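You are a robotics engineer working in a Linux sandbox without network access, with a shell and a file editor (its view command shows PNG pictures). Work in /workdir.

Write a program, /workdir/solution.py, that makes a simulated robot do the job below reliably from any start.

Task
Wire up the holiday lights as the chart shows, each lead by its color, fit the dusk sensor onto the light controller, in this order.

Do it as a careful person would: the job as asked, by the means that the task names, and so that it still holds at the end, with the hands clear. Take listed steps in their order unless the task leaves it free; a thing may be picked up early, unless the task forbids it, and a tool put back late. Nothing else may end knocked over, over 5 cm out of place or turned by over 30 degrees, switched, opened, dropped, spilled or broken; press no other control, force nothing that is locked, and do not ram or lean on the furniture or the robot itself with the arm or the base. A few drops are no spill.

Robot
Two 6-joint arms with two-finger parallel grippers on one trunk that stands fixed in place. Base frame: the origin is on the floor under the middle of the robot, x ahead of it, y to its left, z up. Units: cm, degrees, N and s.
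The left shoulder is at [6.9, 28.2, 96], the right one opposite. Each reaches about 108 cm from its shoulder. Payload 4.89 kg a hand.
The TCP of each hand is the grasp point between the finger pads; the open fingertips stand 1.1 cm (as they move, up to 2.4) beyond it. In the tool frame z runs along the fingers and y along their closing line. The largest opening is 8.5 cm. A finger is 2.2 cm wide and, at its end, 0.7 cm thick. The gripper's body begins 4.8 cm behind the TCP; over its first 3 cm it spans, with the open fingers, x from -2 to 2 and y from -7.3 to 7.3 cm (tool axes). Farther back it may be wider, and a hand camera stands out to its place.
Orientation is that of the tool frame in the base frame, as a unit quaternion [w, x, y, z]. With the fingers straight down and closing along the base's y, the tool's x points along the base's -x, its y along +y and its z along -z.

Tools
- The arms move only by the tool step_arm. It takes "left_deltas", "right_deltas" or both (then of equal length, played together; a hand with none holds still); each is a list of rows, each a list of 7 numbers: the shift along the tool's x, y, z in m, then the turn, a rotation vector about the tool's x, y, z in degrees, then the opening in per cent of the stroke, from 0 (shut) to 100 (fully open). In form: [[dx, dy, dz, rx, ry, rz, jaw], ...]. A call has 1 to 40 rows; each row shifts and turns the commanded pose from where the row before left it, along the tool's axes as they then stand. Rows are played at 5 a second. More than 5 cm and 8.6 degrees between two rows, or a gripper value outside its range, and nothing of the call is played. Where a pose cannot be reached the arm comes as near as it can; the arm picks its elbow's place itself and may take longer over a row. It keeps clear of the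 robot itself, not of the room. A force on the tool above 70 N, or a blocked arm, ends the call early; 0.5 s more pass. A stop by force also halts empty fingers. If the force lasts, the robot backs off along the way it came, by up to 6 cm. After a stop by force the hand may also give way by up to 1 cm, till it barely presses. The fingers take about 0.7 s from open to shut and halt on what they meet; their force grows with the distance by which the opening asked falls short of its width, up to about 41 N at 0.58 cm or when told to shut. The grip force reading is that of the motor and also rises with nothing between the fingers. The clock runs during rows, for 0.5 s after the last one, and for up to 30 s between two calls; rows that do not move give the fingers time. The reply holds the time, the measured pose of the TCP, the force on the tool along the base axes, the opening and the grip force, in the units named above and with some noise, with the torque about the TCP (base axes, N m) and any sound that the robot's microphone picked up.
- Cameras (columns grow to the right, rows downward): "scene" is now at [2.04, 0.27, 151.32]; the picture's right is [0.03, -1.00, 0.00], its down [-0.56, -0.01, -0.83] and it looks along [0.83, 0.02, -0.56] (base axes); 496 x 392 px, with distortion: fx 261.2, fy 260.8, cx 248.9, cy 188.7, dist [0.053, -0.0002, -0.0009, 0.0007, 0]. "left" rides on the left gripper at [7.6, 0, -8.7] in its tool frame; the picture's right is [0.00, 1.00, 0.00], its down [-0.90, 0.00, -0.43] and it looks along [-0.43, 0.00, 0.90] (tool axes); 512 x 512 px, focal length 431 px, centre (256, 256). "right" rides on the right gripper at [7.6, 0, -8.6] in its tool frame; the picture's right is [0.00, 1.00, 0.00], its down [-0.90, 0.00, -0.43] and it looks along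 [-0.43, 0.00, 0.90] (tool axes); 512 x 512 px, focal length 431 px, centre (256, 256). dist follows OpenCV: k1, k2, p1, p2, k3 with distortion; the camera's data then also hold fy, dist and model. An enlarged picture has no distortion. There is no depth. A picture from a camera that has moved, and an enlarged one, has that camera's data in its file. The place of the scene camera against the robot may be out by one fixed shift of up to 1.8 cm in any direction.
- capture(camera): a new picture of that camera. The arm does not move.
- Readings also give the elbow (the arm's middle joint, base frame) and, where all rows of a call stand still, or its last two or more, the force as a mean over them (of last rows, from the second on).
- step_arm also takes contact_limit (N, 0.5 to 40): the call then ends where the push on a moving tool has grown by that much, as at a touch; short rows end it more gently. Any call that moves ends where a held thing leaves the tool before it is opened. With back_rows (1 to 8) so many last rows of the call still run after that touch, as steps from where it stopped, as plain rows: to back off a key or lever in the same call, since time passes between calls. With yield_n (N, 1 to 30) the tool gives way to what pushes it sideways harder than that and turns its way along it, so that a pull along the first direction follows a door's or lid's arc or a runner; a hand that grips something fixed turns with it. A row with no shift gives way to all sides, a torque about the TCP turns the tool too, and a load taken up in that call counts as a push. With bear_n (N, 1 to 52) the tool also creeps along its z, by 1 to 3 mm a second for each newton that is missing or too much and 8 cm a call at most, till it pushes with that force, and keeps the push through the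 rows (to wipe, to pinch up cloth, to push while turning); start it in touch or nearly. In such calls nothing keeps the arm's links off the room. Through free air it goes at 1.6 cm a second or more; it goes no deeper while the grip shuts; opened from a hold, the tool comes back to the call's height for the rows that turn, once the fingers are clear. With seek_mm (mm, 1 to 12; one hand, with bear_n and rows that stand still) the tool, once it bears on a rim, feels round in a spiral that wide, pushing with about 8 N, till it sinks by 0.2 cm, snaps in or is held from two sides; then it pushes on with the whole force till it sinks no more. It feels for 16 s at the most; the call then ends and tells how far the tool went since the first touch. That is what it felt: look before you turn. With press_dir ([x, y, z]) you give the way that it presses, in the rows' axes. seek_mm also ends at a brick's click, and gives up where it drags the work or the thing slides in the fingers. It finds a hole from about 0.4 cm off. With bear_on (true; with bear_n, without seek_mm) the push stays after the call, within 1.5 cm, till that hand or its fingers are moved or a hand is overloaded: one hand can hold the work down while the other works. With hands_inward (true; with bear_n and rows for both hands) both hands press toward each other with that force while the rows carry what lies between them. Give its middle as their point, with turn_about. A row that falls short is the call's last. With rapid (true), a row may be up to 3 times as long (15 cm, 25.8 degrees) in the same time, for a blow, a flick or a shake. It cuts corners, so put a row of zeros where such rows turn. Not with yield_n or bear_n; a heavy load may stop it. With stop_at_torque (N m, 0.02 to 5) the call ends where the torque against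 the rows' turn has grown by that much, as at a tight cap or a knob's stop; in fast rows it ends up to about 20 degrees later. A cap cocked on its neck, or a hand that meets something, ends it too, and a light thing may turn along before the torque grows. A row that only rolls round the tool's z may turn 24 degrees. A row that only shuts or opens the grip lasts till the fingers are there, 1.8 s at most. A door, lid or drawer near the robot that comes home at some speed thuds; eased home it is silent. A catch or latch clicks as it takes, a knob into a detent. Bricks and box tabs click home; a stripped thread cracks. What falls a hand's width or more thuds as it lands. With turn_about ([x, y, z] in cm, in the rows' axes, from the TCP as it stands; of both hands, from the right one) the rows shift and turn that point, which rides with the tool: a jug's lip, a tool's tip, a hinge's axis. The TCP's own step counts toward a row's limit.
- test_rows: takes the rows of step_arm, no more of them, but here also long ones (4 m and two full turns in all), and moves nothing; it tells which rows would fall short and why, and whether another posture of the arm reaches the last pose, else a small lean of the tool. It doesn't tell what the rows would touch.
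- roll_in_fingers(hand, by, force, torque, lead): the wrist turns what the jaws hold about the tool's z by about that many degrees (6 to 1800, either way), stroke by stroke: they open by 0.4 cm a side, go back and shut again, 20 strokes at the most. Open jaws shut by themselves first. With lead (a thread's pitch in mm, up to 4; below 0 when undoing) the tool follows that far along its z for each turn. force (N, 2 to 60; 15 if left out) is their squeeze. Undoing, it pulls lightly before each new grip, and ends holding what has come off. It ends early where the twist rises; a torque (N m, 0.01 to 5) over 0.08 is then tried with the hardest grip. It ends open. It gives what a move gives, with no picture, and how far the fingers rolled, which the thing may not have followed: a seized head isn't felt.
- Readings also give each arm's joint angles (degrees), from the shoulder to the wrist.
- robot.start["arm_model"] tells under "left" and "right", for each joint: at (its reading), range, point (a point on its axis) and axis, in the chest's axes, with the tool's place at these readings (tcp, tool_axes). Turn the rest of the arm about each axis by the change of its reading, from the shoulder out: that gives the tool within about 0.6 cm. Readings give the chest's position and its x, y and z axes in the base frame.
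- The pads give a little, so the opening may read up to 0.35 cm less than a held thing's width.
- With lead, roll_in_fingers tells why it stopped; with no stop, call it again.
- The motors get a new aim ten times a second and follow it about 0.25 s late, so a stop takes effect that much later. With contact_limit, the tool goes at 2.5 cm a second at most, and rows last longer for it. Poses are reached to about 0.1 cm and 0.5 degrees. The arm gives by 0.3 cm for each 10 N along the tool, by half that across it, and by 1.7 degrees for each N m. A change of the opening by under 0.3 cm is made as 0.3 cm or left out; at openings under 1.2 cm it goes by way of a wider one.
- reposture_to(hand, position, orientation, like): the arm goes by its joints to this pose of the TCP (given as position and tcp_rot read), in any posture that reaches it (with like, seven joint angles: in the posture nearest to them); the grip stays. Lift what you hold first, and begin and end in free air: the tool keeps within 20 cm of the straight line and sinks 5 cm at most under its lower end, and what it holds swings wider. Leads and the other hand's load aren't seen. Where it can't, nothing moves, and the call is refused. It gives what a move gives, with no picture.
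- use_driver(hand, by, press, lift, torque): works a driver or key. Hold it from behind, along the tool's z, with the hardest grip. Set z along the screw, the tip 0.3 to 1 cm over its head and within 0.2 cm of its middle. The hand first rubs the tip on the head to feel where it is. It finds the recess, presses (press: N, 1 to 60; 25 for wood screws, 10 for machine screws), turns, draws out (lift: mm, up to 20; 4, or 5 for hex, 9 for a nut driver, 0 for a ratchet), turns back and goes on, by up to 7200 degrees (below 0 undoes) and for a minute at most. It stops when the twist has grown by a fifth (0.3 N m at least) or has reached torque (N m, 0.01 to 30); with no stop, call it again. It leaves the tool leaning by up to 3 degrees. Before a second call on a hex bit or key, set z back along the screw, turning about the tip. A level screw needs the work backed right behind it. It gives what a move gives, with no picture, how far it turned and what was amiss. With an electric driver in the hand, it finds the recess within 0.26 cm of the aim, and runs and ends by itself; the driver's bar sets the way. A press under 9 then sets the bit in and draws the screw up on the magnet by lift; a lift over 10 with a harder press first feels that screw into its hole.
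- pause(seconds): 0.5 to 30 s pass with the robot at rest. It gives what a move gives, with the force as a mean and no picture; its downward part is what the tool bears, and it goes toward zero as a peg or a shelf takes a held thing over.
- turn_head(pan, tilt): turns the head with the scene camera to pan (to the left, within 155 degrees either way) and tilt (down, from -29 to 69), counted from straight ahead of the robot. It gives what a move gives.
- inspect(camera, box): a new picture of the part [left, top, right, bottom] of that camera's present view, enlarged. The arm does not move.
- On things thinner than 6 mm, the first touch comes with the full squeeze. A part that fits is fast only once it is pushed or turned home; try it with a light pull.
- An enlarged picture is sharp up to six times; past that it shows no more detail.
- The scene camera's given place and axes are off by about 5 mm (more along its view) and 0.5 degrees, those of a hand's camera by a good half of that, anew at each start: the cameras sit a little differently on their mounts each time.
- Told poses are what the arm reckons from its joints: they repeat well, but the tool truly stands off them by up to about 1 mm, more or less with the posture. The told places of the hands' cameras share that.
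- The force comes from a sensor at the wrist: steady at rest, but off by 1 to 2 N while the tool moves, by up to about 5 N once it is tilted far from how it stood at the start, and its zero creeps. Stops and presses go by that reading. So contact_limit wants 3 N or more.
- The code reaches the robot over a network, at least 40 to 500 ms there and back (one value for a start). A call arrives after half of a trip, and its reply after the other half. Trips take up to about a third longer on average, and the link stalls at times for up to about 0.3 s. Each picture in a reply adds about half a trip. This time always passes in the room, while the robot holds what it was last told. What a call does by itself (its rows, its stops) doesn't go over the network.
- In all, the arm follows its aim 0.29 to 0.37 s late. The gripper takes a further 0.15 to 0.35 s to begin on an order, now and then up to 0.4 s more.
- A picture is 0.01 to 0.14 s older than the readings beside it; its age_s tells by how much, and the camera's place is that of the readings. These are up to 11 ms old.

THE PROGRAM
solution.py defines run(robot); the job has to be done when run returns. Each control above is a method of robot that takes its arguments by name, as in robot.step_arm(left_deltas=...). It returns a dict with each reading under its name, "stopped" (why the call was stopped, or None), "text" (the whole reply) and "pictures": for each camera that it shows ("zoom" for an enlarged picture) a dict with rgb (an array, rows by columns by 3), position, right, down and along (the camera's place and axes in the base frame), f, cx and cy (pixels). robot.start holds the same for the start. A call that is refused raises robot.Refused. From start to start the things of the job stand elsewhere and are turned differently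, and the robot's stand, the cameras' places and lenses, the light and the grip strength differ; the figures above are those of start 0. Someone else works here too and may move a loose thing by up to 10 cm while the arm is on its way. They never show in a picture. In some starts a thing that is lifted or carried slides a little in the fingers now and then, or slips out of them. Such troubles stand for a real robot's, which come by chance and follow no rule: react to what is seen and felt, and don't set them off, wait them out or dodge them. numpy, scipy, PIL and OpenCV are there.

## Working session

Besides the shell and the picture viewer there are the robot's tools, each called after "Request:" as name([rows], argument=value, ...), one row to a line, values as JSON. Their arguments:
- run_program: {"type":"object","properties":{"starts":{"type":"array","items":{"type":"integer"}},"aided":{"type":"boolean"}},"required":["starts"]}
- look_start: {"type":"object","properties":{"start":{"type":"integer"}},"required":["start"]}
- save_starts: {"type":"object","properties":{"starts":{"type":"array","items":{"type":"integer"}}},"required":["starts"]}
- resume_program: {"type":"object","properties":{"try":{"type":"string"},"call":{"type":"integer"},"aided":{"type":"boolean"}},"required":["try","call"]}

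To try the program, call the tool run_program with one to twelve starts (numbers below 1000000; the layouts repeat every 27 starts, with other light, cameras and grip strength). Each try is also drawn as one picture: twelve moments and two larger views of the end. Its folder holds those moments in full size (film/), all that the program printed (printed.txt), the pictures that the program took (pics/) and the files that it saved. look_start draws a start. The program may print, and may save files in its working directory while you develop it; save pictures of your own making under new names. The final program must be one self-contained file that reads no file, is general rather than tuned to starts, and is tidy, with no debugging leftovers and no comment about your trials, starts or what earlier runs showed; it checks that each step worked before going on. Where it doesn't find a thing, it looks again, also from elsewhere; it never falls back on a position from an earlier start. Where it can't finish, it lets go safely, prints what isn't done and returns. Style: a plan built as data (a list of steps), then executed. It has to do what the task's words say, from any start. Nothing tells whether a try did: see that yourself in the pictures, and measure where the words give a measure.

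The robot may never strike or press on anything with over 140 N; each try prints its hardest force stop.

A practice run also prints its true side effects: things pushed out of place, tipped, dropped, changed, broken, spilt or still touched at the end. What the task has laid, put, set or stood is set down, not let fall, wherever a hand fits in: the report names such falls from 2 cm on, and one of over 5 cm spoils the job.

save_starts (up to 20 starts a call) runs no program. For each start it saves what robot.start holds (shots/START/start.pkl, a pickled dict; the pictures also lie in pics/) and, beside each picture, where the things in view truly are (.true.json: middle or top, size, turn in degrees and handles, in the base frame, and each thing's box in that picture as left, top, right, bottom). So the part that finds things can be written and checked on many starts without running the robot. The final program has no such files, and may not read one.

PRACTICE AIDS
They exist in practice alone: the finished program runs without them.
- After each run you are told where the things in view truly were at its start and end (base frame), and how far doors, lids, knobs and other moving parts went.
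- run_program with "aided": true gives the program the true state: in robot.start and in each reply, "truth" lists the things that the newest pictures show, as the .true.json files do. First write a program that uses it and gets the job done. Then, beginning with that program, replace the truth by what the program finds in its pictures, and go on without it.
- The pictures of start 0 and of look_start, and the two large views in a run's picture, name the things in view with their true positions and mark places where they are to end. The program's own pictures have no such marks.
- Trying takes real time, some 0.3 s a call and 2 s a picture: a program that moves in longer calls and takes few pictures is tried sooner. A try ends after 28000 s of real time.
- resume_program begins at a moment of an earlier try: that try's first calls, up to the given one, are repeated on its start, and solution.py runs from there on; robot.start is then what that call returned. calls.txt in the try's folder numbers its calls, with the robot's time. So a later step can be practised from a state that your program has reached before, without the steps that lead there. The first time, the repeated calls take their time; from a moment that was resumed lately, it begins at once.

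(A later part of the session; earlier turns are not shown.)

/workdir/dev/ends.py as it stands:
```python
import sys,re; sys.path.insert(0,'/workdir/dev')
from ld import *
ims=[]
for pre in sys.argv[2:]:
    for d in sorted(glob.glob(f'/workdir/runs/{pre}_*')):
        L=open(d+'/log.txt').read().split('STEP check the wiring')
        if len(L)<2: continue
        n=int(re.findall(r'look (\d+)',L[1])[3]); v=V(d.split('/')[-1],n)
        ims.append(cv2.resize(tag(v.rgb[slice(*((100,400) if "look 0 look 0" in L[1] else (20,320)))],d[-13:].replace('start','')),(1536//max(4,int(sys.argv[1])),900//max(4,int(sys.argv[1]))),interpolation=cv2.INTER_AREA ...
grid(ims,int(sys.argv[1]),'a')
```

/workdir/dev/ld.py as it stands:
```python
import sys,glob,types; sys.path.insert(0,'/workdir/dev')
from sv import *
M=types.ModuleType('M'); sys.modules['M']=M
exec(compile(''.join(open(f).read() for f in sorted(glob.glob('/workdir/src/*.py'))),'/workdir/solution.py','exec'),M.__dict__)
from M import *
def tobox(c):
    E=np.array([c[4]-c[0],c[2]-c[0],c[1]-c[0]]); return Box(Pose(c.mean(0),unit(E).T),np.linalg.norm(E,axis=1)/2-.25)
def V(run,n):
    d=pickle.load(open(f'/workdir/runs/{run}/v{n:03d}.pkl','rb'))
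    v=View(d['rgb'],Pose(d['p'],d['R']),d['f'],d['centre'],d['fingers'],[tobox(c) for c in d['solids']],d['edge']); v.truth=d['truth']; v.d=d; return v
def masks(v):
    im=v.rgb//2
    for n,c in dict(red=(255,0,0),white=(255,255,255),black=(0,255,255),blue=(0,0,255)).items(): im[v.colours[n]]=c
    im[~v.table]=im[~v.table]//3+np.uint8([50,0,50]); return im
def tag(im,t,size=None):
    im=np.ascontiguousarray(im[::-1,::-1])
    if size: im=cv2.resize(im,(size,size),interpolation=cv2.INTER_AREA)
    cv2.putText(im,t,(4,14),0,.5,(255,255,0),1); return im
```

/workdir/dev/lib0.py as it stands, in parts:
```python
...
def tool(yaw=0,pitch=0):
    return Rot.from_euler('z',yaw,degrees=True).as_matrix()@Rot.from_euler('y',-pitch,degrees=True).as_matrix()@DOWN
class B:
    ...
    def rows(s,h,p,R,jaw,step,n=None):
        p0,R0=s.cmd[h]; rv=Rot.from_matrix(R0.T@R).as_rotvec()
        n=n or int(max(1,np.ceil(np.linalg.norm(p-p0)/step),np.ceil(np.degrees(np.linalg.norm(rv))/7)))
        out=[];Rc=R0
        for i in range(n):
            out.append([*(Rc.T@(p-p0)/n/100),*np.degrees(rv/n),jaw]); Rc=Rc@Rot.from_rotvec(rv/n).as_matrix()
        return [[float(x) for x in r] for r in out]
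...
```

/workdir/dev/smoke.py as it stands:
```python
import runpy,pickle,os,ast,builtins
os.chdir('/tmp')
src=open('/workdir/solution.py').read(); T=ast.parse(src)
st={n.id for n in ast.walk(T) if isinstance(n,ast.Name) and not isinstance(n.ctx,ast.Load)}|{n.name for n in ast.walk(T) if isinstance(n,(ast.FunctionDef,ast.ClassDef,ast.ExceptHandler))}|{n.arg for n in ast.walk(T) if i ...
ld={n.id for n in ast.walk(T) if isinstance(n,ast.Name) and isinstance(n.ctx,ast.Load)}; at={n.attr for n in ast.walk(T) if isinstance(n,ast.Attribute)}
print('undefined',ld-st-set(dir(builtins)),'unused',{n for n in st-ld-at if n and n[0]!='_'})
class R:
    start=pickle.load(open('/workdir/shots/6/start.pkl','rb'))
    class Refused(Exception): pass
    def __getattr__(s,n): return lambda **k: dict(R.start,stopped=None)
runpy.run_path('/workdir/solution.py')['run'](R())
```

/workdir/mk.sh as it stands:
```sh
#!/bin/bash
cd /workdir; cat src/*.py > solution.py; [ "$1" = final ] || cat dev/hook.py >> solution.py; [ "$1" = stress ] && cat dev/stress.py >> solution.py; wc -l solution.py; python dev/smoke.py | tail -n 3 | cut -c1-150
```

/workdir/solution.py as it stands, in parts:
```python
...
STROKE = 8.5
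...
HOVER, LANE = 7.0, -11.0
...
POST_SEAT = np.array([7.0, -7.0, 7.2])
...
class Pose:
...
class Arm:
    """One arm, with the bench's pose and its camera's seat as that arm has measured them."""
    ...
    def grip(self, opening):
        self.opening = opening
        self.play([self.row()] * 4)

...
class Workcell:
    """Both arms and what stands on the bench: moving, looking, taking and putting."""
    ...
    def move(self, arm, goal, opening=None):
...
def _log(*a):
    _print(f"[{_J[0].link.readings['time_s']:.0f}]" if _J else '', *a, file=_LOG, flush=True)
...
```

View /workdir/pics/a.png

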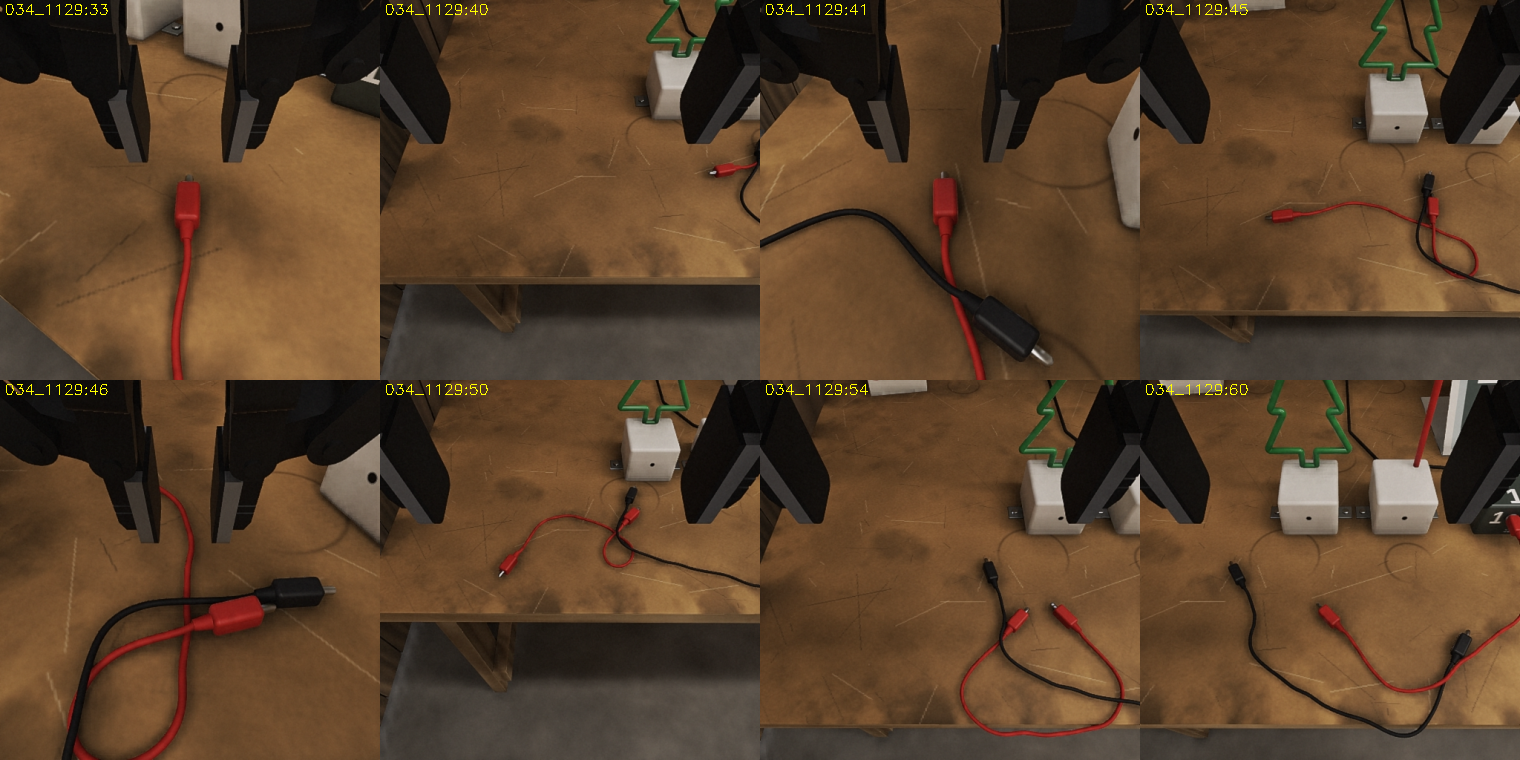

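Request:
run_program(starts=[1127,1128,1130,1131,1133,1156,1183,1153,1159,1210])

```text
start 1127: the program ran to its end; ended at 670 s after 275 calls; force stops 0; side effects: none; picture: runs/035_start1127/film.png
truly, at the start (base frame, cm): red lead middle [72.3, 11.7, 73.3]; red plug middle [85.0, 17.3, 73.7], turned -113.0 degrees; red plug middle [77.3, -1.2, 73.7], turned -113.0 degrees; white lead middle [71.0, 34.0, 73.3]; white plug middle [78.6, 45.5, 73.7], turned -80.0 degrees; white plug middle [82.2, 25.8, 73.7], turned -80.0 degrees; black lead middle [68.1, -23.4, 73.3]; black plug middle [74.1, -10.9, 73.7], turned -72.0 degrees; black plug middle [80.2, -29.9, 73.7], turned -72.0 degrees; light controller middle [93.0, 5.0, 77.2], turned -90.0 degrees
truly, at the end (base frame, cm): red lead middle [78.9, 24.5, 74.8]; red plug middle [86.6, 38.5, 76.8], turned -90.0 degrees; white lead middle [77.8, -6.8, 75.0]; white plug middle [86.6, -18.0, 76.8], turned -90.0 degrees; white plug middle [86.6, 5.0, 76.8], turned -90.0 degrees; black lead middle [79.4, 14.0, 74.9]; black plug middle [86.5, -1.0, 76.8], turned -91.0 degrees; light controller middle [93.0, 5.0, 77.2], turned -90.0 degrees
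Done.

start 1128: the program ran to its end; ended at 744 s after 275 calls; force stops 0; side effects: none; picture: runs/035_start1128/film.png
truly, at the start (base frame, cm): red lead middle [65.8, 4.4, 73.3]; red plug middle [70.4, 16.4, 73.7], turned -63.0 degrees; red plug middle [79.5, -1.4, 73.7], turned -63.0 degrees; white lead middle [56.8, 31.4, 72.8]; white plug middle [65.6, 42.1, 73.7], turned -86.0 degrees; white plug middle [67.0, 22.1, 73.7], turned -86.0 degrees; black lead middle [57.7, -11.8, 72.9]; black plug middle [69.6, -4.8, 73.7], turned -106.0 degrees; black plug middle [64.1, -24.0, 73.7], turned -106.0 degrees; light controller middle [88.0, 10.0, 77.2], turned -90.0 degrees
truly, at the end (base frame, cm): red lead middle [73.9, 30.2, 74.9]; red plug middle [81.6, 16.0, 76.8], turned -90.0 degrees; white lead middle [73.2, -3.3, 74.9]; white plug middle [81.4, -13.0, 76.8], turned -90.0 degrees; white plug middle [81.6, 9.9, 76.8], turned -89.0 degrees; black lead middle [74.7, 19.1, 74.9]; black plug middle [81.6, 4.0, 76.8], turned -91.0 degrees; black plug middle [81.6, 30.5, 76.8], turned -90.0 degrees; light controller middle [88.0, 10.0, 77.2], turned -90.0 degrees
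Done.

start 1130: the program ran to its end; ended at 1010 s after 399 calls; force stops 0; side effects: none; picture: runs/035_start1130/film.png
truly, at the start (base frame, cm): red lead middle [63.5, 9.2, 73.3]; red plug middle [76.9, 12.4, 73.7], turned -123.0 degrees; red plug middle [66.1, -4.4, 73.7], turned -123.0 degrees; white lead middle [58.0, 17.4, 73.1]; white plug middle [68.5, 26.2, 73.7], turned -96.0 degrees; white plug middle [66.4, 6.3, 73.7], turned -97.0 degrees; black lead middle [60.4, -12.0, 73.2]; black plug middle [73.5, -7.3, 73.7], turned -117.0 degrees; black plug middle [64.5, -25.2, 73.7], turned -117.0 degrees; light controller middle [88.0, 0.0, 77.2], turned -90.0 degrees
truly, at the end (base frame, cm): red lead middle [78.8, 20.2, 75.6]; white lead middle [76.4, -8.2, 76.3]; white plug middle [81.6, -23.0, 76.8], turned -91.0 degrees; black lead middle [73.7, 8.5, 74.7]; black plug middle [81.5, -6.0, 76.8], turned -91.0 degrees; light controller middle [88.0, 0.0, 77.2], turned -90.0 degrees
Done.

start 1131: the program ran to its end; ended at 678 s after 297 calls; force stops 0; side effects: none; picture: runs/035_start1131/film.png
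truly, at the start (base frame, cm): red lead middle [72.0, 5.2, 73.3]; red plug middle [82.9, 13.8, 73.7], turned -98.0 degrees; red plug middle [80.1, -6.0, 73.7], turned -98.0 degrees; white lead middle [64.3, 28.4, 73.1]; white plug middle [73.5, 38.7, 73.7], turned -88.0 degrees; white plug middle [74.2, 18.8, 73.7], turned -88.0 degrees; black lead middle [68.4, -25.5, 73.3]; black plug middle [78.6, -16.2, 73.7], turned -94.0 degrees; black plug middle [77.2, -36.1, 73.7], turned -94.0 degrees; light controller middle [93.0, 5.0, 77.2], turned -90.0 degrees; dusk sensor middle [85.2, -25.3, 74.4], turned -22.0 degrees
truly, at the end (base frame, cm): red lead middle [78.9, 24.5, 75.1]; white lead middle [78.7, -8.5, 74.7]; white plug middle [86.6, -18.0, 76.8], turned -90.0 degrees; white plug middle [86.6, 4.9, 76.8], turned -89.0 degrees; black lead middle [79.6, 14.1, 74.9]; black plug middle [86.6, -1.0, 76.8], turned -91.0 degrees; light controller middle [93.0, 5.0, 77.2], turned -90.0 degrees
Done.

start 1133: the program ran to its end; ended at 731 s after 312 calls; force stops 0; side effects: none; picture: runs/035_start1133/film.png
truly, at the start (base frame, cm): red lead middle [66.8, 7.5, 73.3]; red plug middle [73.2, 19.8, 73.7], turned -74.0 degrees; red plug middle [78.8, 0.5, 73.7], turned -74.0 degrees; white lead middle [60.9, 33.8, 73.2]; white plug middle [63.6, 47.3, 73.7], turned -58.0 degrees; white plug middle [74.3, 30.4, 73.7], turned -58.0 degrees; black lead middle [63.7, -12.4, 73.3]; black plug middle [76.6, -7.4, 73.7], turned -115.0 degrees; black plug middle [68.1, -25.5, 73.7], turned -115.0 degrees; light controller middle [88.0, 10.0, 77.2], turned -90.0 degrees
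truly, at the end (base frame, cm): red lead middle [73.8, 29.5, 75.1]; red plug middle [81.6, 43.5, 76.8], turned -90.0 degrees; white lead middle [76.9, -4.8, 74.6]; white plug middle [81.6, -13.1, 76.8], turned -89.0 degrees; white plug middle [81.6, 9.9, 76.8], turned -90.0 degrees; black lead middle [74.7, 19.1, 74.6]; black plug middle [81.5, 4.0, 76.8], turned -91.0 degrees; black plug middle [81.5, 30.4, 76.8], turned -90.0 degrees; light controller middle [88.0, 10.0, 77.2], turned -90.0 degrees
Done.

start 1156: the program ran to its end; ended at 1126 s after 384 calls; force stops 0; side effects: none; picture: runs/035_start1156/film.png
truly, at the start (base frame, cm): red lead middle [64.3, 10.0, 73.4]; red plug middle [67.4, 23.5, 73.7], turned -60.0 degrees; red plug middle [77.4, 6.2, 73.7], turned -59.0 degrees; white lead middle [65.0, 32.7, 73.7]; white plug middle [75.0, 42.3, 73.7], turned -93.0 degrees; white plug middle [73.8, 22.3, 73.7], turned -93.0 degrees; black lead middle [66.3, -8.6, 73.4]; black plug middle [77.5, -1.0, 73.8], turned -104.0 degrees; black plug middle [73.6, -20.2, 73.7], turned -101.0 degrees; light controller middle [88.0, 10.0, 77.2], turned -90.0 degrees
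truly, at the end (base frame, cm): red lead middle [73.9, 30.4, 75.2]; red plug middle [81.6, 16.0, 76.8], turned -91.0 degrees; white lead middle [74.0, -3.6, 74.7]; white plug middle [81.6, -13.0, 76.8], turned -90.0 degrees; white plug middle [81.6, 10.0, 76.8], turned -90.0 degrees; black lead middle [73.3, 17.3, 75.8]; black plug middle [81.6, 4.0, 76.8], turned 89.0 degrees; light controller middle [88.0, 10.0, 77.2], turned -90.0 degrees
Done.

start 1183: the program ran to its end; ended at 1009 s after 376 calls; force stops 0; side effects: none; picture: runs/035_start1183/film.png
truly, at the start (base frame, cm): red lead middle [64.3, 10.0, 73.4]; red plug middle [67.4, 23.5, 73.7], turned -60.0 degrees; red plug middle [77.4, 6.2, 73.7], turned -59.0 degrees; white lead middle [65.0, 32.7, 73.7]; white plug middle [75.0, 42.3, 73.7], turned -93.0 degrees; white plug middle [73.8, 22.3, 73.7], turned -93.0 degrees; black lead middle [66.3, -8.6, 73.4]; black plug middle [77.5, -1.0, 73.8], turned -104.0 degrees; black plug middle [73.6, -20.2, 73.7], turned -101.0 degrees; light controller middle [88.0, 10.0, 77.2], turned -90.0 degrees
truly, at the end (base frame, cm): red lead middle [73.6, 30.5, 75.3]; red plug middle [81.4, 16.1, 76.8], turned -93.0 degrees; red plug middle [81.6, 43.5, 76.8], turned 90.0 degrees; white lead middle [73.9, -3.6, 74.7]; white plug middle [81.6, -13.0, 76.8], turned -90.0 degrees; white plug middle [81.6, 9.9, 76.8], turned -90.0 degrees; black lead middle [73.3, 17.3, 75.9]; black plug middle [81.6, 4.0, 76.8], turned 90.0 degrees; black plug middle [81.6, 30.5, 76.8], turned 90.0 degrees; light controller middle [88.0, 10.0, 77.2], turned -90.0 degrees
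Done.

start 1153: the program ran to its end; ended at 753 s after 308 calls; force stops 0; side effects: none; picture: runs/035_start1153/film.png
truly, at the start (base frame, cm): red lead middle [62.3, -0.4, 73.3]; red plug middle [70.9, 10.6, 73.7], turned -84.0 degrees; red plug middle [72.9, -9.3, 73.7], turned -84.0 degrees; white lead middle [65.3, 16.9, 73.3]; white plug middle [68.9, 30.2, 73.7], turned -62.0 degrees; white plug middle [78.5, 12.7, 73.7], turned -62.0 degrees; black lead middle [63.6, -27.1, 73.3]; black plug middle [72.3, -16.4, 73.7], turned -85.0 degrees; black plug middle [74.0, -36.4, 73.7], turned -85.0 degrees; light controller middle [88.0, 0.0, 77.2], turned -90.0 degrees
truly, at the end (base frame, cm): red lead middle [73.6, 19.9, 74.5]; red plug middle [81.6, 33.5, 76.8], turned -90.0 degrees; white lead middle [76.9, -8.9, 78.2]; white plug middle [81.5, -22.9, 76.8], turned -92.0 degrees; black lead middle [74.8, 9.2, 74.8]; black plug middle [81.6, -6.0, 76.8], turned -91.0 degrees; black plug middle [81.5, 20.5, 76.8], turned -90.0 degrees; light controller middle [88.0, 0.0, 77.2], turned -90.0 degrees
Done.

start 1159: the program ran to its end; ended at 843 s after 297 calls; force stops 0; side effects: none; picture: runs/035_start1159/film.png
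truly, at the start (base frame, cm): red lead middle [62.1, -3.5, 73.3]; red plug middle [71.1, 7.0, 73.7], turned -87.0 degrees; red plug middle [72.2, -13.0, 73.7], turned -87.0 degrees; white lead middle [67.4, 14.8, 73.3]; white plug middle [75.6, 26.0, 73.7], turned -83.0 degrees; white plug middle [78.2, 6.1, 73.7], turned -83.0 degrees; black lead middle [72.6, -32.9, 73.3]; black plug middle [78.3, -20.3, 73.7], turned -71.0 degrees; black plug middle [84.9, -39.3, 73.7], turned -71.0 degrees; light controller middle [88.0, 0.0, 77.2], turned -90.0 degrees
truly, at the end (base frame, cm): red lead middle [73.8, 19.7, 75.4]; red plug middle [81.6, 33.5, 76.7], turned -90.0 degrees; red plug middle [81.5, 6.0, 76.7], turned -90.0 degrees; white lead middle [73.2, -10.5, 75.5]; white plug middle [81.6, -23.0, 76.8], turned -91.0 degrees; black lead middle [74.6, 9.2, 74.8]; black plug middle [81.6, 20.5, 76.8], turned -90.0 degrees; light controller middle [88.0, 0.0, 77.2], turned -90.0 degrees
Done.

start 1210: the program ran to its end; ended at 1039 s after 414 calls; force stops 0; side effects: none; picture: runs/035_start1210/film.png
truly, at the start (base frame, cm): red lead middle [64.3, 10.0, 73.4]; red plug middle [67.4, 23.5, 73.7], turned -60.0 degrees; red plug middle [77.4, 6.2, 73.7], turned -59.0 degrees; white lead middle [65.0, 32.7, 73.7]; white plug middle [75.0, 42.3, 73.7], turned -93.0 degrees; white plug middle [73.8, 22.3, 73.7], turned -93.0 degrees; black lead middle [66.3, -8.6, 73.4]; black plug middle [77.5, -1.0, 73.8], turned -104.0 degrees; black plug middle [73.6, -20.2, 73.7], turned -101.0 degrees; light controller middle [88.0, 10.0, 77.2], turned -90.0 degrees; dusk sensor middle [86.2, -29.0, 74.4], turned 174.0 degrees
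truly, at the end (base frame, cm): red lead middle [73.9, 30.2, 75.2]; white lead middle [74.0, -3.6, 74.7]; white plug middle [81.6, -13.0, 76.8], turned -90.0 degrees; white plug middle [81.6, 10.0, 76.8], turned -90.0 degrees; black lead middle [73.3, 17.5, 75.1]; black plug middle [81.6, 4.0, 76.8], turned -91.0 degrees; light controller middle [88.0, 10.0, 77.2], turned -90.0 degrees
Done.
```

```bash
cd /workdir; python dev/sum.py 035; python dev/ends.py 4 035
```

```text
035_start1127 ^ok1 ^ok1 ^^ok1 ^ok1 ^^ok1 ^ok1 ^ok1
035_start1128 ^ok1 ^ok1 ^^ok1 ^ok1 ^^ok1 ^ok1 ^ok1
035_start1130 ^
  !96 v22 put sensor out of way: the blue sensor slipped out of the fingers; ^^^ok1 ^ok1 ^
  !435 v47 uncover red for output 1: unwind; ^^
  !568 v56 red output 1: the fingers did not get hold of the red plug; ^ok1 ^ok1 ^^ok1 ^ok1 ^ok1
035_start1131 ^^ok1 ^ok1 ^^ok1 ^ok1 ^^ok1 ^ok1 ^ok1
035_start1133 ^ok1 ^ok1 ^^ok1 ^ok1 ^TUG ^^ok1 ^ok1 ^ok1
035_start1153 ^^ok1 ^ok1 ^^ok1 ^ok1 ^^ok1 ^ok1 ^NO1 pressTrue
035_start1156 ^^ok1 ^ok1 ^
  !390 v36 uncover red for output 1: unwind; ^^^ok1 ^ok1 ^TUG 
  !781 v58 uncover black for output 3: the fingers did not get hold of the black cable; TUG ^^ok1 ^ok1 ^ok1
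035_start1159 ^^ok1 ^ok1 ^^ok1 ^ok1 ^^ok1 ^ok1 ^ok1
035_start1183 ^^ok1 ^ok1 ^
  !347 v35 uncover red for output 1: unwind; ^^TUG ^^ok1 ^ok1 ^TUG ^^ok1 ^ok1 ^ok1
035_start1210 ^^ok1 ^ok1 ^
  !351 v37 red output 1: the fingers did not get hold of the red plug; + 
  !389 v42 red output 1: unwind; ^^^ok1 ^ok1 ^^ok1 ^NO1 
  !856 v69 black cane: the black plug did not go home; 
  !883 v72 black cane: tilted [-17.22  22.99   1.  ] -23; ^ok1 ^ok1
```

View /workdir/pics/a.png

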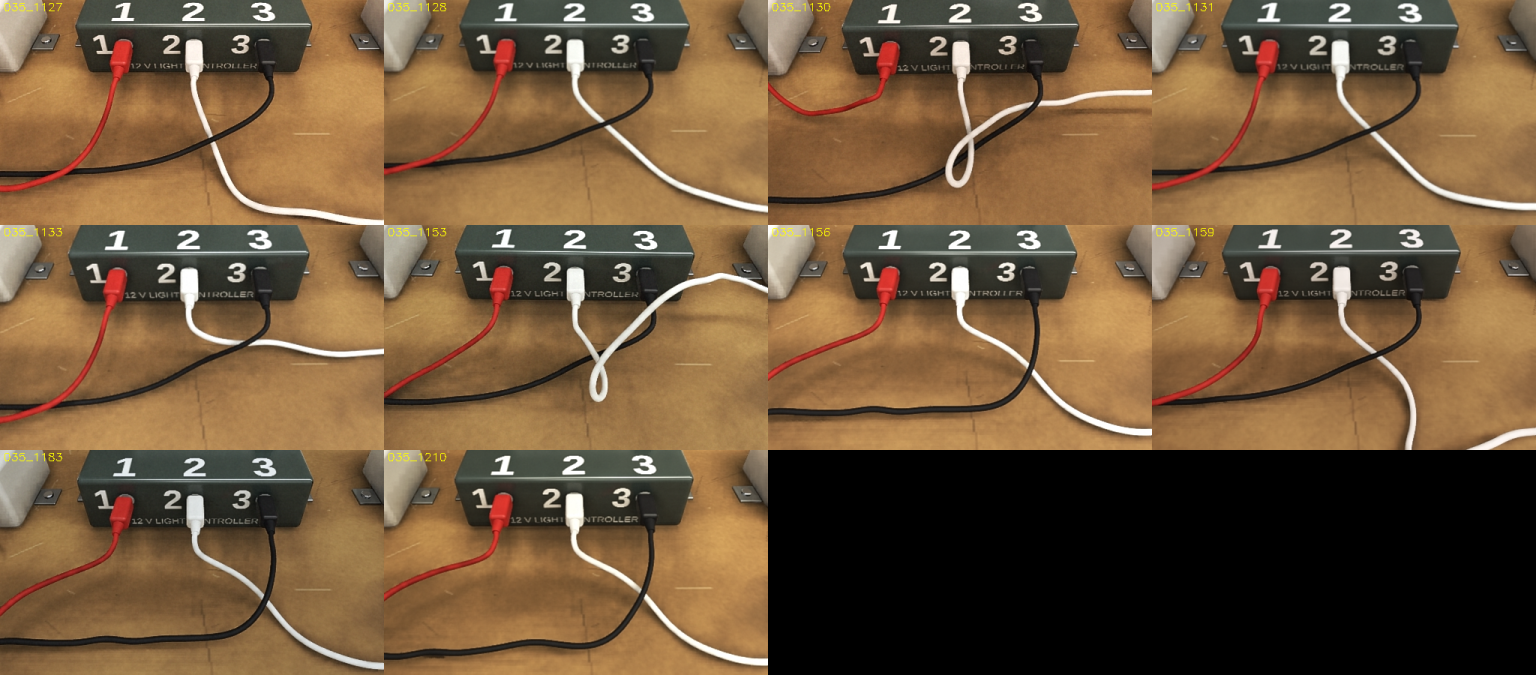

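```bash
cd /workdir; for r in 035_start1130 027_start1088 027_start1082; do grep -B2 -A14 -m1 "left the tool" runs/$r/log.txt | grep "left the tool\|found\|took\|INJECT" | cut -c1-130; echo; done; grep -l "left the tool" runs/*/log.txt | tr '\n' ' '; echo; grep -h "take blue" runs/03[345]*/log.txt | wc -l; for d in runs/03[345]*; do echo -n "${d:14} $(grep -m1 'found blue' $d/log.txt | sed 's/.*sensor//; s/\].*/]/; s/  */ /g') "; done
```

```text
[93]  took right hold [0.13 0.   1.46] goal [  6.6 -42.    1.4] 0
[95]     . r 8 [ -0.4  -34.12   7.22] hd0 tilt15 F [-0.2  0.2 -0.1] w 0.0  STOP stopped in row 2 (right hand): the held thing left
[107]    found blue sensor [ -1.39 -32.56   1.4 ] hd0 up1 mis0.05
[107]    found blue sensor [ -1.46 -32.45   1.4 ] hd0 up1 mis0.09

[93]  took right hold [ 0.06 -0.    1.47] goal [  6.6 -42.    1.4] 0
[105]     . r 18 [  4.3  -39.91   7.29] hd-0 tilt15 F [0.2 0.2 0.9] w 1.2  STOP stopped in row 16 (right hand): the held thing lef
[117]    found blue sensor [  4.88 -36.05   1.4 ] hd180 up-1 mis0.01
[117]    found blue sensor [  4.75 -36.11   1.4 ] hd0 up1 mis0.33

[207]  took right hold [-0.21 -0.    2.5 ] goal [ -1.4 -23.    3.8] 0
[208]     . r 3 [-10.03  -4.81   7.39] hd45 tilt15 F [ 1.  -1.   0.2] w 0.0  STOP stopped in row 2 (right hand): the held thing le
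[217]    found white plug [-8.33 -2.93  0.7 ] hd49 up1 mis0.05
[217]    found white plug [-18.62  -8.91   0.7 ] hd10 up1 mis0.25

runs/027_start1082/log.txt runs/027_start1088/log.txt runs/033_start1113/log.txt runs/033_start1129/log.txt runs/034_start1124/log.txt runs/035_start1130/log.txt 
49
1107  [ -1.29 -47.47 1.4 ] 1108  [-4.96 -3.27 1.4 ] 1109  [ 8.06 -34.48 1.4 ] 1110  [ -5.33 -23.9 1.4 ] 1111  [ -4.55 -20.75 1.4 ] 1112  [ 12.22 -12.02 1.4 ] 1113  [ 16.24 -11.4 1.4 ] 1114  [ -3.41 -40.52 1.4 ] 1115  [ -4.64 -22.32 1.4 ] 1126  [ 10.16 -37.62 1.4 ] 1129  [ 3.25 -38.98 1.4 ] 1132  [ 8.58 -35.37 1.4 ] 1113  [ 16.28 -11.37 1.4 ] 1116  [ 11.04 -33.51 1.4 ] 1117  [ -6.42 -34.03 1.4 ] 1118  [ 26.69 -41.44 1.4 ] 1119  [ 0.8 -42.11 1.4 ] 1120  [14.04 -2.03 1.4 ] 1121  [ 11.61 -42.6 1.4 ] 1122  [ 7.22 -37.91 1.4 ] 1123  [ -7.4 -24.41 1.4 ] 1124  [ 9.45 -46.79 1.4 ] 1125  [ 13.39 -16.87 1.4 ] 1129  [ 3.12 -39.05 1.4 ] 1127  [ 15.5 -39.91 1.4 ] 1128  [ 4.64 -34.11 1.4 ] 1130  [ -0.93 -31.68 1.4 ] 1131  [ -2.75 -30.28 1.4 ] 1133  [ 5.95 -39.43 1.4 ] 1153  [ 10.35 -37.61 1.4 ] 1156  [ 3.11 -38.93 1.4 ] 1159  [ 8.87 -35.4 1.4 ] 1183  [ 3.09 -38.92 1.4 ] 1210  [ 3.13 -38.91 1.4 ] 
```

```bash
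cd /workdir; cat > dev/drops.py <<'E'

# ---- dev: repeated sensor drops on the way to the post
_S = dict(rng=None, left=6, armed=False, policy=None)
def _rng():
    if _S['rng'] is None:
        _S['rng'] = np.random.default_rng(int(_J[0].link.robot.start['pictures']['scene']['rgb'].sum()))
        _S['policy'] = 'A' if _J[0].arms[0].bench.p[1] > 2.5 else 'B'
    return _S['rng']
_play = Arm.play
def _pl(self, rows, **o):
    if _S['armed'] and isinstance(self.load, Sensor):
        for n, row in enumerate(rows):
            _S['togo'] -= 100 * np.linalg.norm(row[:3])
            if _S['togo'] < 0:
                _S['armed'] = False; _S['left'] -= 1
                load, self.load = self.load, None; self.opening = 5.0
                _play(self, rows[:n] + [r[:6] + [100 * 5.0 / STROKE] for r in rows[n:n + 1]] + [self.row()] * 3, **o)
                _log('SETBACK INJECT', _S['policy'], self.pose.p.round())
                self.grip(0); self.load = load
                return _play(self, [self.row()])
    return _play(self, rows, **o)
Arm.play = _pl
_carry = Workcell.carry
def _ca(self, arm, tool):
    if isinstance(arm.load, Sensor) and np.linalg.norm((tool.p - POST_SEAT)[:2]) < 3:
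        _rng()
        if _S['left']: _S['armed'], _S['togo'] = True, _rng().uniform(5, 55 if _S['policy'] == 'A' else 70)
        if _S['policy'] == 'B' and abs(tool.p[1] - arm.pose.p[1]) > 15:
            for pose in (arm.pose, tool):
                if pose.p[0] > LANE + 1: self.move(arm, Pose([LANE + 2, pose.p[1], arm.pose.p[2]], pose.R))
    _carry(self, arm, tool); _S['armed'] = False
Workcell.carry = _ca
_pfc = plan_from_chart
def plan_from_chart(job):
    plan = _pfc(job); plan[-1].tries = 20; return plan
E
./mk.sh; cat dev/drops.py >> solution.py; python -c "import solution"
```

```text
1667 solution.py
undefined set() unused set()
Not done: calibrate the left hand; calibrate the right hand; survey the bench; m
```

Request:
run_program(starts=[1134,1136,1141,1143,1144,1146,1148,1149,1150,1151,1155,1138])

```text
start 1134: the program ran to its end; ended at 1055 s after 405 calls; force stops 0; side effects: hl sensor tipped; picture: runs/036_start1134/film.png
truly, at the start (base frame, cm): red lead middle [67.4, 3.4, 73.3]; red plug middle [76.8, 13.4, 73.7], turned -89.0 degrees; white lead middle [73.5, 40.0, 73.3]; white plug middle [79.2, 27.4, 73.7], turned -109.0 degrees; black lead middle [72.3, -26.7, 73.3]; black plug middle [75.7, -13.3, 73.7], turned -61.0 degrees; black plug middle [85.5, -30.8, 73.7], turned -60.0 degrees; light controller middle [93.0, 5.0, 77.2], turned -90.0 degrees; dusk sensor middle [86.8, -42.5, 74.4], turned 66.0 degrees
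truly, at the end (base frame, cm): red lead middle [78.9, 24.5, 75.0]; white lead middle [78.5, -8.1, 75.1]; white plug middle [86.5, -18.0, 76.8], turned -92.0 degrees; black lead middle [79.7, 14.0, 74.9]; black plug middle [86.6, -1.0, 76.8], turned -91.0 degrees; light controller middle [93.0, 5.0, 77.2], turned -90.0 degrees
Not done: fit the dusk sensor

start 1136: the program ran to its end; ended at 2018 s after 735 calls; force stops 0; side effects: hl sensor tipped; picture: runs/036_start1136/film.png
truly, at the start (base frame, cm): red lead middle [66.8, -3.1, 73.3]; red plug middle [76.3, 7.0, 73.7], turned -90.0 degrees; red plug middle [76.4, -13.0, 73.7], turned -90.0 degrees; white lead middle [58.8, 20.0, 73.0]; white plug middle [63.2, 33.1, 73.7], turned -65.0 degrees; white plug middle [71.6, 15.0, 73.7], turned -65.0 degrees; black lead middle [65.3, -25.9, 73.3]; black plug middle [77.3, -19.1, 73.7], turned -107.0 degrees; black plug middle [71.5, -38.2, 73.7], turned -107.0 degrees; light controller middle [88.0, 0.0, 77.2], turned -90.0 degrees; dusk sensor middle [91.0, -34.6, 74.4], turned 161.0 degrees
truly, at the end (base frame, cm): red lead middle [73.9, 19.5, 75.0]; white lead middle [73.8, -13.4, 74.7]; white plug middle [81.6, -23.0, 76.8], turned -90.0 degrees; black lead middle [74.8, 9.2, 74.9]; black plug middle [81.6, -6.0, 76.8], turned -91.0 degrees; light controller middle [88.0, 0.0, 77.2], turned -90.0 degrees; dusk sensor middle [70.8, -47.0, 74.7], turned 91.0 degrees
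Not done: fit the dusk sensor

start 1141: the program ran to its end; ended at 884 s after 365 calls; force stops 0; side effects: none; picture: runs/036_start1141/film.png
truly, at the start (base frame, cm): red lead middle [66.3, -4.0, 73.3]; red plug middle [74.4, 7.1, 73.7], turned -82.0 degrees; red plug middle [77.1, -12.7, 73.7], turned -82.0 degrees; white lead middle [67.3, 27.8, 73.3]; white plug middle [77.5, 37.1, 73.7], turned -94.0 degrees; white plug middle [76.1, 17.1, 73.7], turned -94.0 degrees; black lead middle [56.2, -26.1, 72.7]; black plug middle [65.3, -15.7, 73.7], turned -88.0 degrees; black plug middle [66.1, -35.7, 73.7], turned -88.0 degrees; light controller middle [88.0, 0.0, 77.2], turned -90.0 degrees; dusk sensor middle [79.6, -40.6, 74.4], turned 139.0 degrees
truly, at the end (base frame, cm): red lead middle [73.9, 19.5, 74.9]; red plug middle [81.6, 33.5, 76.8], turned -90.0 degrees; red plug middle [81.6, 6.0, 76.8], turned -91.0 degrees; white lead middle [73.0, -12.3, 75.2]; white plug middle [81.6, -23.0, 76.8], turned -91.0 degrees; white plug middle [81.6, -0.1, 76.8], turned -89.0 degrees; black lead middle [74.5, 9.2, 74.8]; black plug middle [81.4, -6.0, 76.7], turned -92.0 degrees; black plug middle [81.6, 20.5, 76.8], turned -90.0 degrees; light controller middle [88.0, 0.0, 77.2], turned -90.0 degrees
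Done.

start 1143: the program ran to its end; ended at 1740 s after 771 calls; force stops 0; side effects: none; picture: runs/036_start1143/film.png
truly, at the start (base frame, cm): red lead middle [66.4, 9.0, 73.3]; red plug middle [78.4, 15.8, 73.7], turned -107.0 degrees; red plug middle [72.6, -3.3, 73.7], turned -107.0 degrees; white lead middle [64.3, 18.8, 73.4]; white plug middle [72.6, 29.9, 73.7], turned -83.0 degrees; white plug middle [75.1, 10.0, 73.7], turned -84.0 degrees; black lead middle [66.2, -24.3, 73.3]; black plug middle [73.0, -12.3, 73.7], turned -76.0 degrees; black plug middle [77.9, -31.7, 73.7], turned -76.0 degrees; light controller middle [88.0, 5.0, 77.2], turned -90.0 degrees
truly, at the end (base frame, cm): red lead middle [73.9, 24.5, 75.0]; red plug middle [81.6, 38.5, 76.8], turned -90.0 degrees; red plug middle [81.5, 11.0, 76.8], turned -91.0 degrees; white lead middle [73.9, -8.8, 74.7]; white plug middle [81.6, -18.0, 76.8], turned -90.0 degrees; white plug middle [81.6, 5.0, 76.8], turned -89.0 degrees; black lead middle [74.9, 14.2, 74.9]; black plug middle [81.6, -1.0, 76.8], turned -91.0 degrees; black plug middle [81.6, 25.5, 76.8], turned -90.0 degrees; light controller middle [88.0, 5.0, 77.2], turned -90.0 degrees
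Done.

start 1144: the program ran to its end; ended at 1244 s after 541 calls; force stops 0; side effects: hl sensor tipped; picture: runs/036_start1144/film.png
truly, at the start (base frame, cm): red lead middle [62.5, 3.7, 73.3]; red plug middle [66.7, 16.9, 73.7], turned -64.0 degrees; red plug middle [75.5, -1.1, 73.7], turned -64.0 degrees; white lead middle [65.3, 39.1, 73.3]; white plug middle [78.4, 43.5, 73.7], turned -118.0 degrees; white plug middle [69.0, 25.8, 73.7], turned -118.0 degrees; black lead middle [73.7, -29.4, 73.3]; black plug middle [77.9, -16.2, 73.7], turned -64.0 degrees; black plug middle [86.7, -34.2, 73.7], turned -64.0 degrees; light controller middle [88.0, 5.0, 77.2], turned -90.0 degrees; dusk sensor middle [76.5, -29.0, 74.4], turned -117.0 degrees
truly, at the end (base frame, cm): red lead middle [73.9, 24.6, 75.1]; white lead middle [75.4, -9.4, 75.0]; white plug middle [81.6, -18.0, 76.8], turned -89.0 degrees; black lead middle [74.8, 14.2, 74.7]; black plug middle [81.6, -1.0, 76.8], turned -91.0 degrees; light controller middle [88.0, 5.0, 77.2], turned -90.0 degrees; dusk sensor middle [71.3, -42.9, 74.7], turned -75.0 degrees
Not done: fit the dusk sensor

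start 1146: the program ran to its end; ended at 837 s after 315 calls; force stops 0; side effects: none; picture: runs/036_start1146/film.png
truly, at the start (base frame, cm): red lead middle [73.1, 4.2, 73.3]; red plug middle [83.5, 13.4, 73.7], turned -95.0 degrees; red plug middle [81.8, -6.5, 73.7], turned -95.0 degrees; white lead middle [66.3, 37.4, 73.3]; white plug middle [77.9, 44.9, 73.7], turned -103.0 degrees; white plug middle [73.4, 25.5, 73.7], turned -103.0 degrees; black lead middle [69.8, -19.9, 73.3]; black plug middle [79.8, -10.4, 73.7], turned -93.0 degrees; black plug middle [78.9, -30.4, 73.7], turned -93.0 degrees; light controller middle [93.0, 5.0, 77.2], turned -90.0 degrees
truly, at the end (base frame, cm): red lead middle [78.9, 24.5, 75.1]; red plug middle [86.6, 38.5, 76.8], turned -90.0 degrees; white lead middle [81.6, -9.9, 74.6]; white plug middle [86.6, -18.1, 76.8], turned -89.0 degrees; white plug middle [86.6, 4.9, 76.8], turned -89.0 degrees; black lead middle [79.9, 14.1, 74.6]; black plug middle [86.6, -1.0, 76.8], turned -91.0 degrees; light controller middle [93.0, 5.0, 77.2], turned -90.0 degrees
Done.

start 1148: the program ran to its end; ended at 1600 s after 728 calls; force stops 0; side effects: none; picture: runs/036_start1148/film.png
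truly, at the start (base frame, cm): red lead middle [63.9, -7.6, 73.3]; red plug middle [77.2, -3.8, 73.7], turned -120.0 degrees; red plug middle [67.1, -21.1, 73.7], turned -120.0 degrees; white lead middle [60.8, 18.5, 73.2]; white plug middle [71.6, 27.2, 73.7], turned -97.0 degrees; white plug middle [69.0, 7.3, 73.7], turned -97.0 degrees; black lead middle [62.3, -38.4, 73.3]; black plug middle [70.6, -27.4, 73.7], turned -83.0 degrees; black plug middle [72.9, -47.3, 73.7], turned -83.0 degrees; light controller middle [88.0, -10.0, 77.2], turned -90.0 degrees
truly, at the end (base frame, cm): red lead middle [74.0, 9.5, 75.0]; red plug middle [81.6, 23.5, 76.8], turned -90.0 degrees; white lead middle [76.3, -19.6, 76.7]; white plug middle [81.5, -32.9, 76.8], turned -93.0 degrees; black lead middle [75.4, -0.7, 74.6]; light controller middle [88.0, -10.0, 77.2], turned -90.0 degrees
Not done: fit the dusk sensor

start 1149: the program ran to its end; ended at 1558 s after 639 calls; force stops 0; side effects: none; picture: runs/036_start1149/film.png
truly, at the start (base frame, cm): red lead middle [68.0, -0.7, 73.3]; red plug middle [78.6, 8.3, 73.7], turned -96.0 degrees; red plug middle [76.5, -11.6, 73.7], turned -96.0 degrees; white lead middle [60.1, 28.0, 73.2]; white plug middle [73.4, 32.0, 73.7], turned -120.0 degrees; white plug middle [63.5, 14.6, 73.7], turned -120.0 degrees; black lead middle [66.0, -37.1, 73.3]; black plug middle [69.5, -23.7, 73.7], turned -61.0 degrees; black plug middle [79.3, -41.2, 73.7], turned -61.0 degrees; light controller middle [88.0, -5.0, 77.2], turned -90.0 degrees; dusk sensor middle [90.1, -43.0, 74.4], turned 72.0 degrees
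truly, at the end (base frame, cm): red lead middle [73.9, 14.5, 74.9]; red plug middle [81.6, 1.0, 76.8], turned -90.0 degrees; white lead middle [74.2, -18.9, 74.9]; white plug middle [81.6, -28.0, 76.8], turned -91.0 degrees; white plug middle [81.5, -5.1, 76.7], turned -89.0 degrees; black lead middle [74.8, 4.1, 74.8]; black plug middle [81.6, -11.0, 76.8], turned -90.0 degrees; light controller middle [88.0, -5.0, 77.2], turned -90.0 degrees
Done.

start 1150: the program ran to its end; ended at 1580 s after 648 calls; force stops 0; side effects: hl sensor tipped; picture: runs/036_start1150/film.png
truly, at the start (base frame, cm): red lead middle [62.6, -3.8, 73.3]; red plug middle [71.4, 6.9, 73.7], turned -86.0 degrees; red plug middle [72.9, -13.0, 73.7], turned -86.0 degrees; white lead middle [63.7, 26.9, 73.3]; white plug middle [72.8, 37.3, 73.7], turned -88.0 degrees; white plug middle [73.7, 17.3, 73.7], turned -87.0 degrees; black lead middle [64.7, -21.8, 73.3]; black plug middle [79.0, -17.5, 73.7], turned -123.0 degrees; black plug middle [68.1, -34.2, 73.7], turned -123.0 degrees; light controller middle [88.0, 0.0, 77.2], turned -90.0 degrees; dusk sensor middle [75.6, -24.4, 74.4], turned -155.0 degrees
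truly, at the end (base frame, cm): 
Not done: fit the dusk sensor

start 1151: the program ran to its end; ended at 2150 s after 853 calls; force stops 0; side effects: hl sensor tipped; picture: runs/036_start1151/film.png
truly, at the start (base frame, cm): red lead middle [73.8, 4.8, 73.3]; red plug middle [84.0, 14.1, 73.7], turned -94.0 degrees; red plug middle [82.7, -5.8, 73.7], turned -94.0 degrees; white lead middle [68.0, 34.1, 73.3]; white plug middle [80.3, 40.5, 73.7], turned -109.0 degrees; white plug middle [73.9, 21.6, 73.7], turned -109.0 degrees; black lead middle [75.4, -31.2, 73.3]; black plug middle [79.6, -18.0, 73.7], turned -64.0 degrees; black plug middle [88.3, -36.0, 73.7], turned -64.0 degrees; light controller middle [93.0, 5.0, 77.2], turned -90.0 degrees
truly, at the end (base frame, cm): red lead middle [78.9, 24.4, 74.9]; white lead middle [79.8, -9.7, 75.7]; white plug middle [86.5, -18.1, 76.9], turned -87.0 degrees; black lead middle [80.3, 14.3, 74.8]; light controller middle [93.0, 5.0, 77.2], turned -90.0 degrees; dusk sensor middle [74.2, -48.9, 74.4], turned -9.0 degrees
Not done: fit the dusk sensor

start 1155: the program ran to its end; ended at 721 s after 301 calls; force stops 0; side effects: none; picture: runs/036_start1155/film.png
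truly, at the start (base frame, cm): red lead middle [65.8, 4.4, 73.3]; red plug middle [70.4, 16.4, 73.7], turned -63.0 degrees; red plug middle [79.5, -1.4, 73.7], turned -63.0 degrees; white lead middle [56.8, 31.4, 72.8]; white plug middle [65.6, 42.1, 73.7], turned -86.0 degrees; white plug middle [67.0, 22.1, 73.7], turned -86.0 degrees; black lead middle [57.7, -11.8, 72.9]; black plug middle [69.6, -4.8, 73.7], turned -106.0 degrees; black plug middle [64.1, -24.0, 73.7], turned -106.0 degrees; light controller middle [88.0, 10.0, 77.2], turned -90.0 degrees; dusk sensor middle [87.7, -24.2, 74.4], turned 11.0 degrees
truly, at the end (base frame, cm): red lead middle [73.9, 30.2, 75.0]; red plug middle [81.6, 43.5, 76.8], turned -90.0 degrees; red plug middle [81.6, 16.0, 76.8], turned -91.0 degrees; white lead middle [73.2, -3.3, 74.9]; white plug middle [81.6, -13.0, 76.8], turned -90.0 degrees; white plug middle [81.6, 9.9, 76.8], turned -89.0 degrees; black lead middle [74.8, 19.2, 74.9]; black plug middle [81.6, 4.0, 76.8], turned -91.0 degrees; light controller middle [88.0, 10.0, 77.2], turned -90.0 degrees
Done.

start 1138: the program ran to its end; ended at 778 s after 301 calls; force stops 0; side effects: none; picture: runs/036_start1138/film.png
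truly, at the start (base frame, cm): red lead middle [62.4, -7.3, 73.3]; red plug middle [75.5, -2.9, 73.7], turned -118.0 degrees; red plug middle [66.2, -20.6, 73.7], turned -118.0 degrees; white lead middle [61.0, 20.7, 73.3]; white plug middle [73.2, 27.3, 73.7], turned -108.0 degrees; white plug middle [67.1, 8.3, 73.7], turned -108.0 degrees; black lead middle [67.8, -30.6, 73.3]; black plug middle [76.9, -18.2, 73.7], turned -90.0 degrees; black plug middle [76.9, -38.2, 73.7], turned -90.0 degrees; light controller middle [88.0, -10.0, 77.2], turned -90.0 degrees
truly, at the end (base frame, cm): red lead middle [73.8, 9.5, 75.1]; red plug middle [81.6, 23.5, 76.8], turned -90.0 degrees; white lead middle [74.5, -23.1, 75.5]; white plug middle [81.6, -33.0, 76.8], turned -91.0 degrees; black lead middle [74.5, -1.2, 75.1]; light controller middle [88.0, -10.0, 77.2], turned -90.0 degrees
Done.
```

```bash
cd /workdir; ./mk.sh >/dev/null; python dev/sum.py 036 | sed 's/fit dusk sensor: //; s/the blue sensor //' | grep -v "slipped out of the fingers; *$" | sed 's/slipped out of the fingers;//' | tr -d '\n' | sed 's/036_start/\n/g; s/  */ /g; s/\(\^*ok1 \)\{6\}//' | cut -c1-1100
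```

```text
1134 ^ !632 v57 INJECT A [ -0. -38. 17.]; !643 v59 no grasp suits the blue sensor; + + + + + + + + + + + + + + + + + +
1136 ^ok1 ^ok1 ^^ok1 ^ok1 ^^ok1 ^ok1 ^ !717 v55 INJECT B [ -9. -19. 7.]; !720 v55 ^^^ !856 v65 the right arm was stopped on its way; + ^+ + !974 v76 is seen elsewhere each time; ^ !1013 v79 the right arm was stopped on its way; + ^+ + ^+ + ^^+ + ^+ + ^+ + ^+ + !1463 v112 is seen elsewhere each time; (re117)^ !1513 v117 the right arm was stopped on its way; + ^^+ + ^+ + ^+ + ^+ + ^+ + ^+ + ^+ +
1138 ^^ok1 ^ok1 ^^ok1 ^ok1 ^^ok1 ^ok1 ^ !691 v57 INJECT B [-3. -7. 11.]; !694 v57 ^ok1
1141 ^^ok1 ^ok1 ^^ok1 ^ok1 ^ok1 ^ok1 ^ !627 v56 INJECT B [ -9. -17. 7.]; !631 v56 ^^+ ^ !752 v66 INJECT B [-10. -14. 7.]; !756 v66 ^ok1
1143 ^^ok1 ^ok1 ^^ok1 ^ok1 ^^ok1 ^ok1 ^ !678 v58 INJECT A [-7. -7. 13.]; !681 v58 ^^^ !802 v68 INJECT A [ -2. -40. 7.]; !805 v68 ^^^^ !957 v79 INJECT A [ -8. -35. 9.]; !961 v79 ^^ !1058 v92 is seen elsewhere each time; + + + + + + (re133)^^ !1264 v135 INJECT A [ -3. -25. 12.]; !1268 v135 ^^ !1378 v148 is seen elsewhere each time; + ^^ !1485 v159 INJECT A [ -9. -37. 8.]; !1488 v159 ^^^^ !1638 v170 INJECT A [ -9. -37. 8.]; !1641 v170 ^ok1
1144 ^^ok1 ^ok1 ^^ok1 ^ok1 ^^ok1 ^ok1 ^ !646 v58 INJECT A [ -6. -19. 15.]; !667 v63 no grasp suits the blue sensor; + + + ^ !782 v86 is seen elsewhere each time; + + + + + + + + + + + + + +
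1146 ^ok1 ^ok1 ^^ok1 ^ok1 ^TUG ^^ok1 ^ok1 ^ok1
1148 ^ok1 ^ok1 ^^ok1 ^ok1 ^^ok1 ^ok1 ^ !632 v54 INJECT B [ -9. -27. 7.]; !635 v54 ^^ !742 v60 INJECT B [-6. -7. 9.]; !780 v66 the fingers did not get hold of the blue sensor; ^ !820 v70 the right arm was stopped on its way; !855 v75 is not seen from close by; + + + + + + + + + + + + + + +
1149 ^ok1 ^ok1 ^^ok1 ^ok1 ^^ok1 ^ok1 ^ !628 v54 INJECT B [ -9. -15. 7.]; !631 v54 ^^ !724 v59 INJECT B [-4. -7. 11.]; !771 v66 the fingers did not get hold of the blue sensor; (re72)^ !861 v78 is seen elsewhere each time; + + + + ^^ !1075 v107 INJECT B [ -9. -40. 7.]; !1078 v107 + ^ !1191 v122 is seen elsewhere each time; + + + + + (re157)^^ !1448 v159 INJECT B [ -9. -28. 7.]; !1452 v159 ^ok1
1150 ^^ok1 ^ok1 ^^ok1 ^ok1 ^^ok1 ^ok1 ^ !655 v59 INJECT B [ -9. -34. 7.]; !658 v59 ^ !694 v63 the right arm was stopped on its way; + ^+ + ^+ + ^+ + ^+ + ^+ + ^+ + ^+ + ^+ + ^+ + ^+ + ^+ + ^+ + ^+ + ^+ + ^+ + ^+ + ^+ + ^+ +
1151 ^ok1 ^^ok1 ^^ok1 ^ok1 ^^ok1 ^ok2 ^ !692 v56 INJECT A [ 3. -39. 17.]; !696 v56 ^^ !789 v61 INJECT A [ 3. -18. 14.]; !793 v61 ^^^^^ !1021 v79 no grasp suits the blue sensor; ^^^^ !1170 v91 ^ !1214 v93 INJECT A [ 3. -16. 16.]; !1217 v93 ^ !1270 v99 the right arm was stopped on its way; ^^^^^ !1520 v117 no grasp suits the blue sensor; ^^^^^+ !1780 v142 is seen elsewhere each time; + + + + + + + + + +
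1155 ^ok1 ^ok1 ^^ok1 ^ok1 ^^ok1 ^ok1 ^ !606 v54 INJECT A [ 2. -21. 20.]; !609 v54 ^ok1
```

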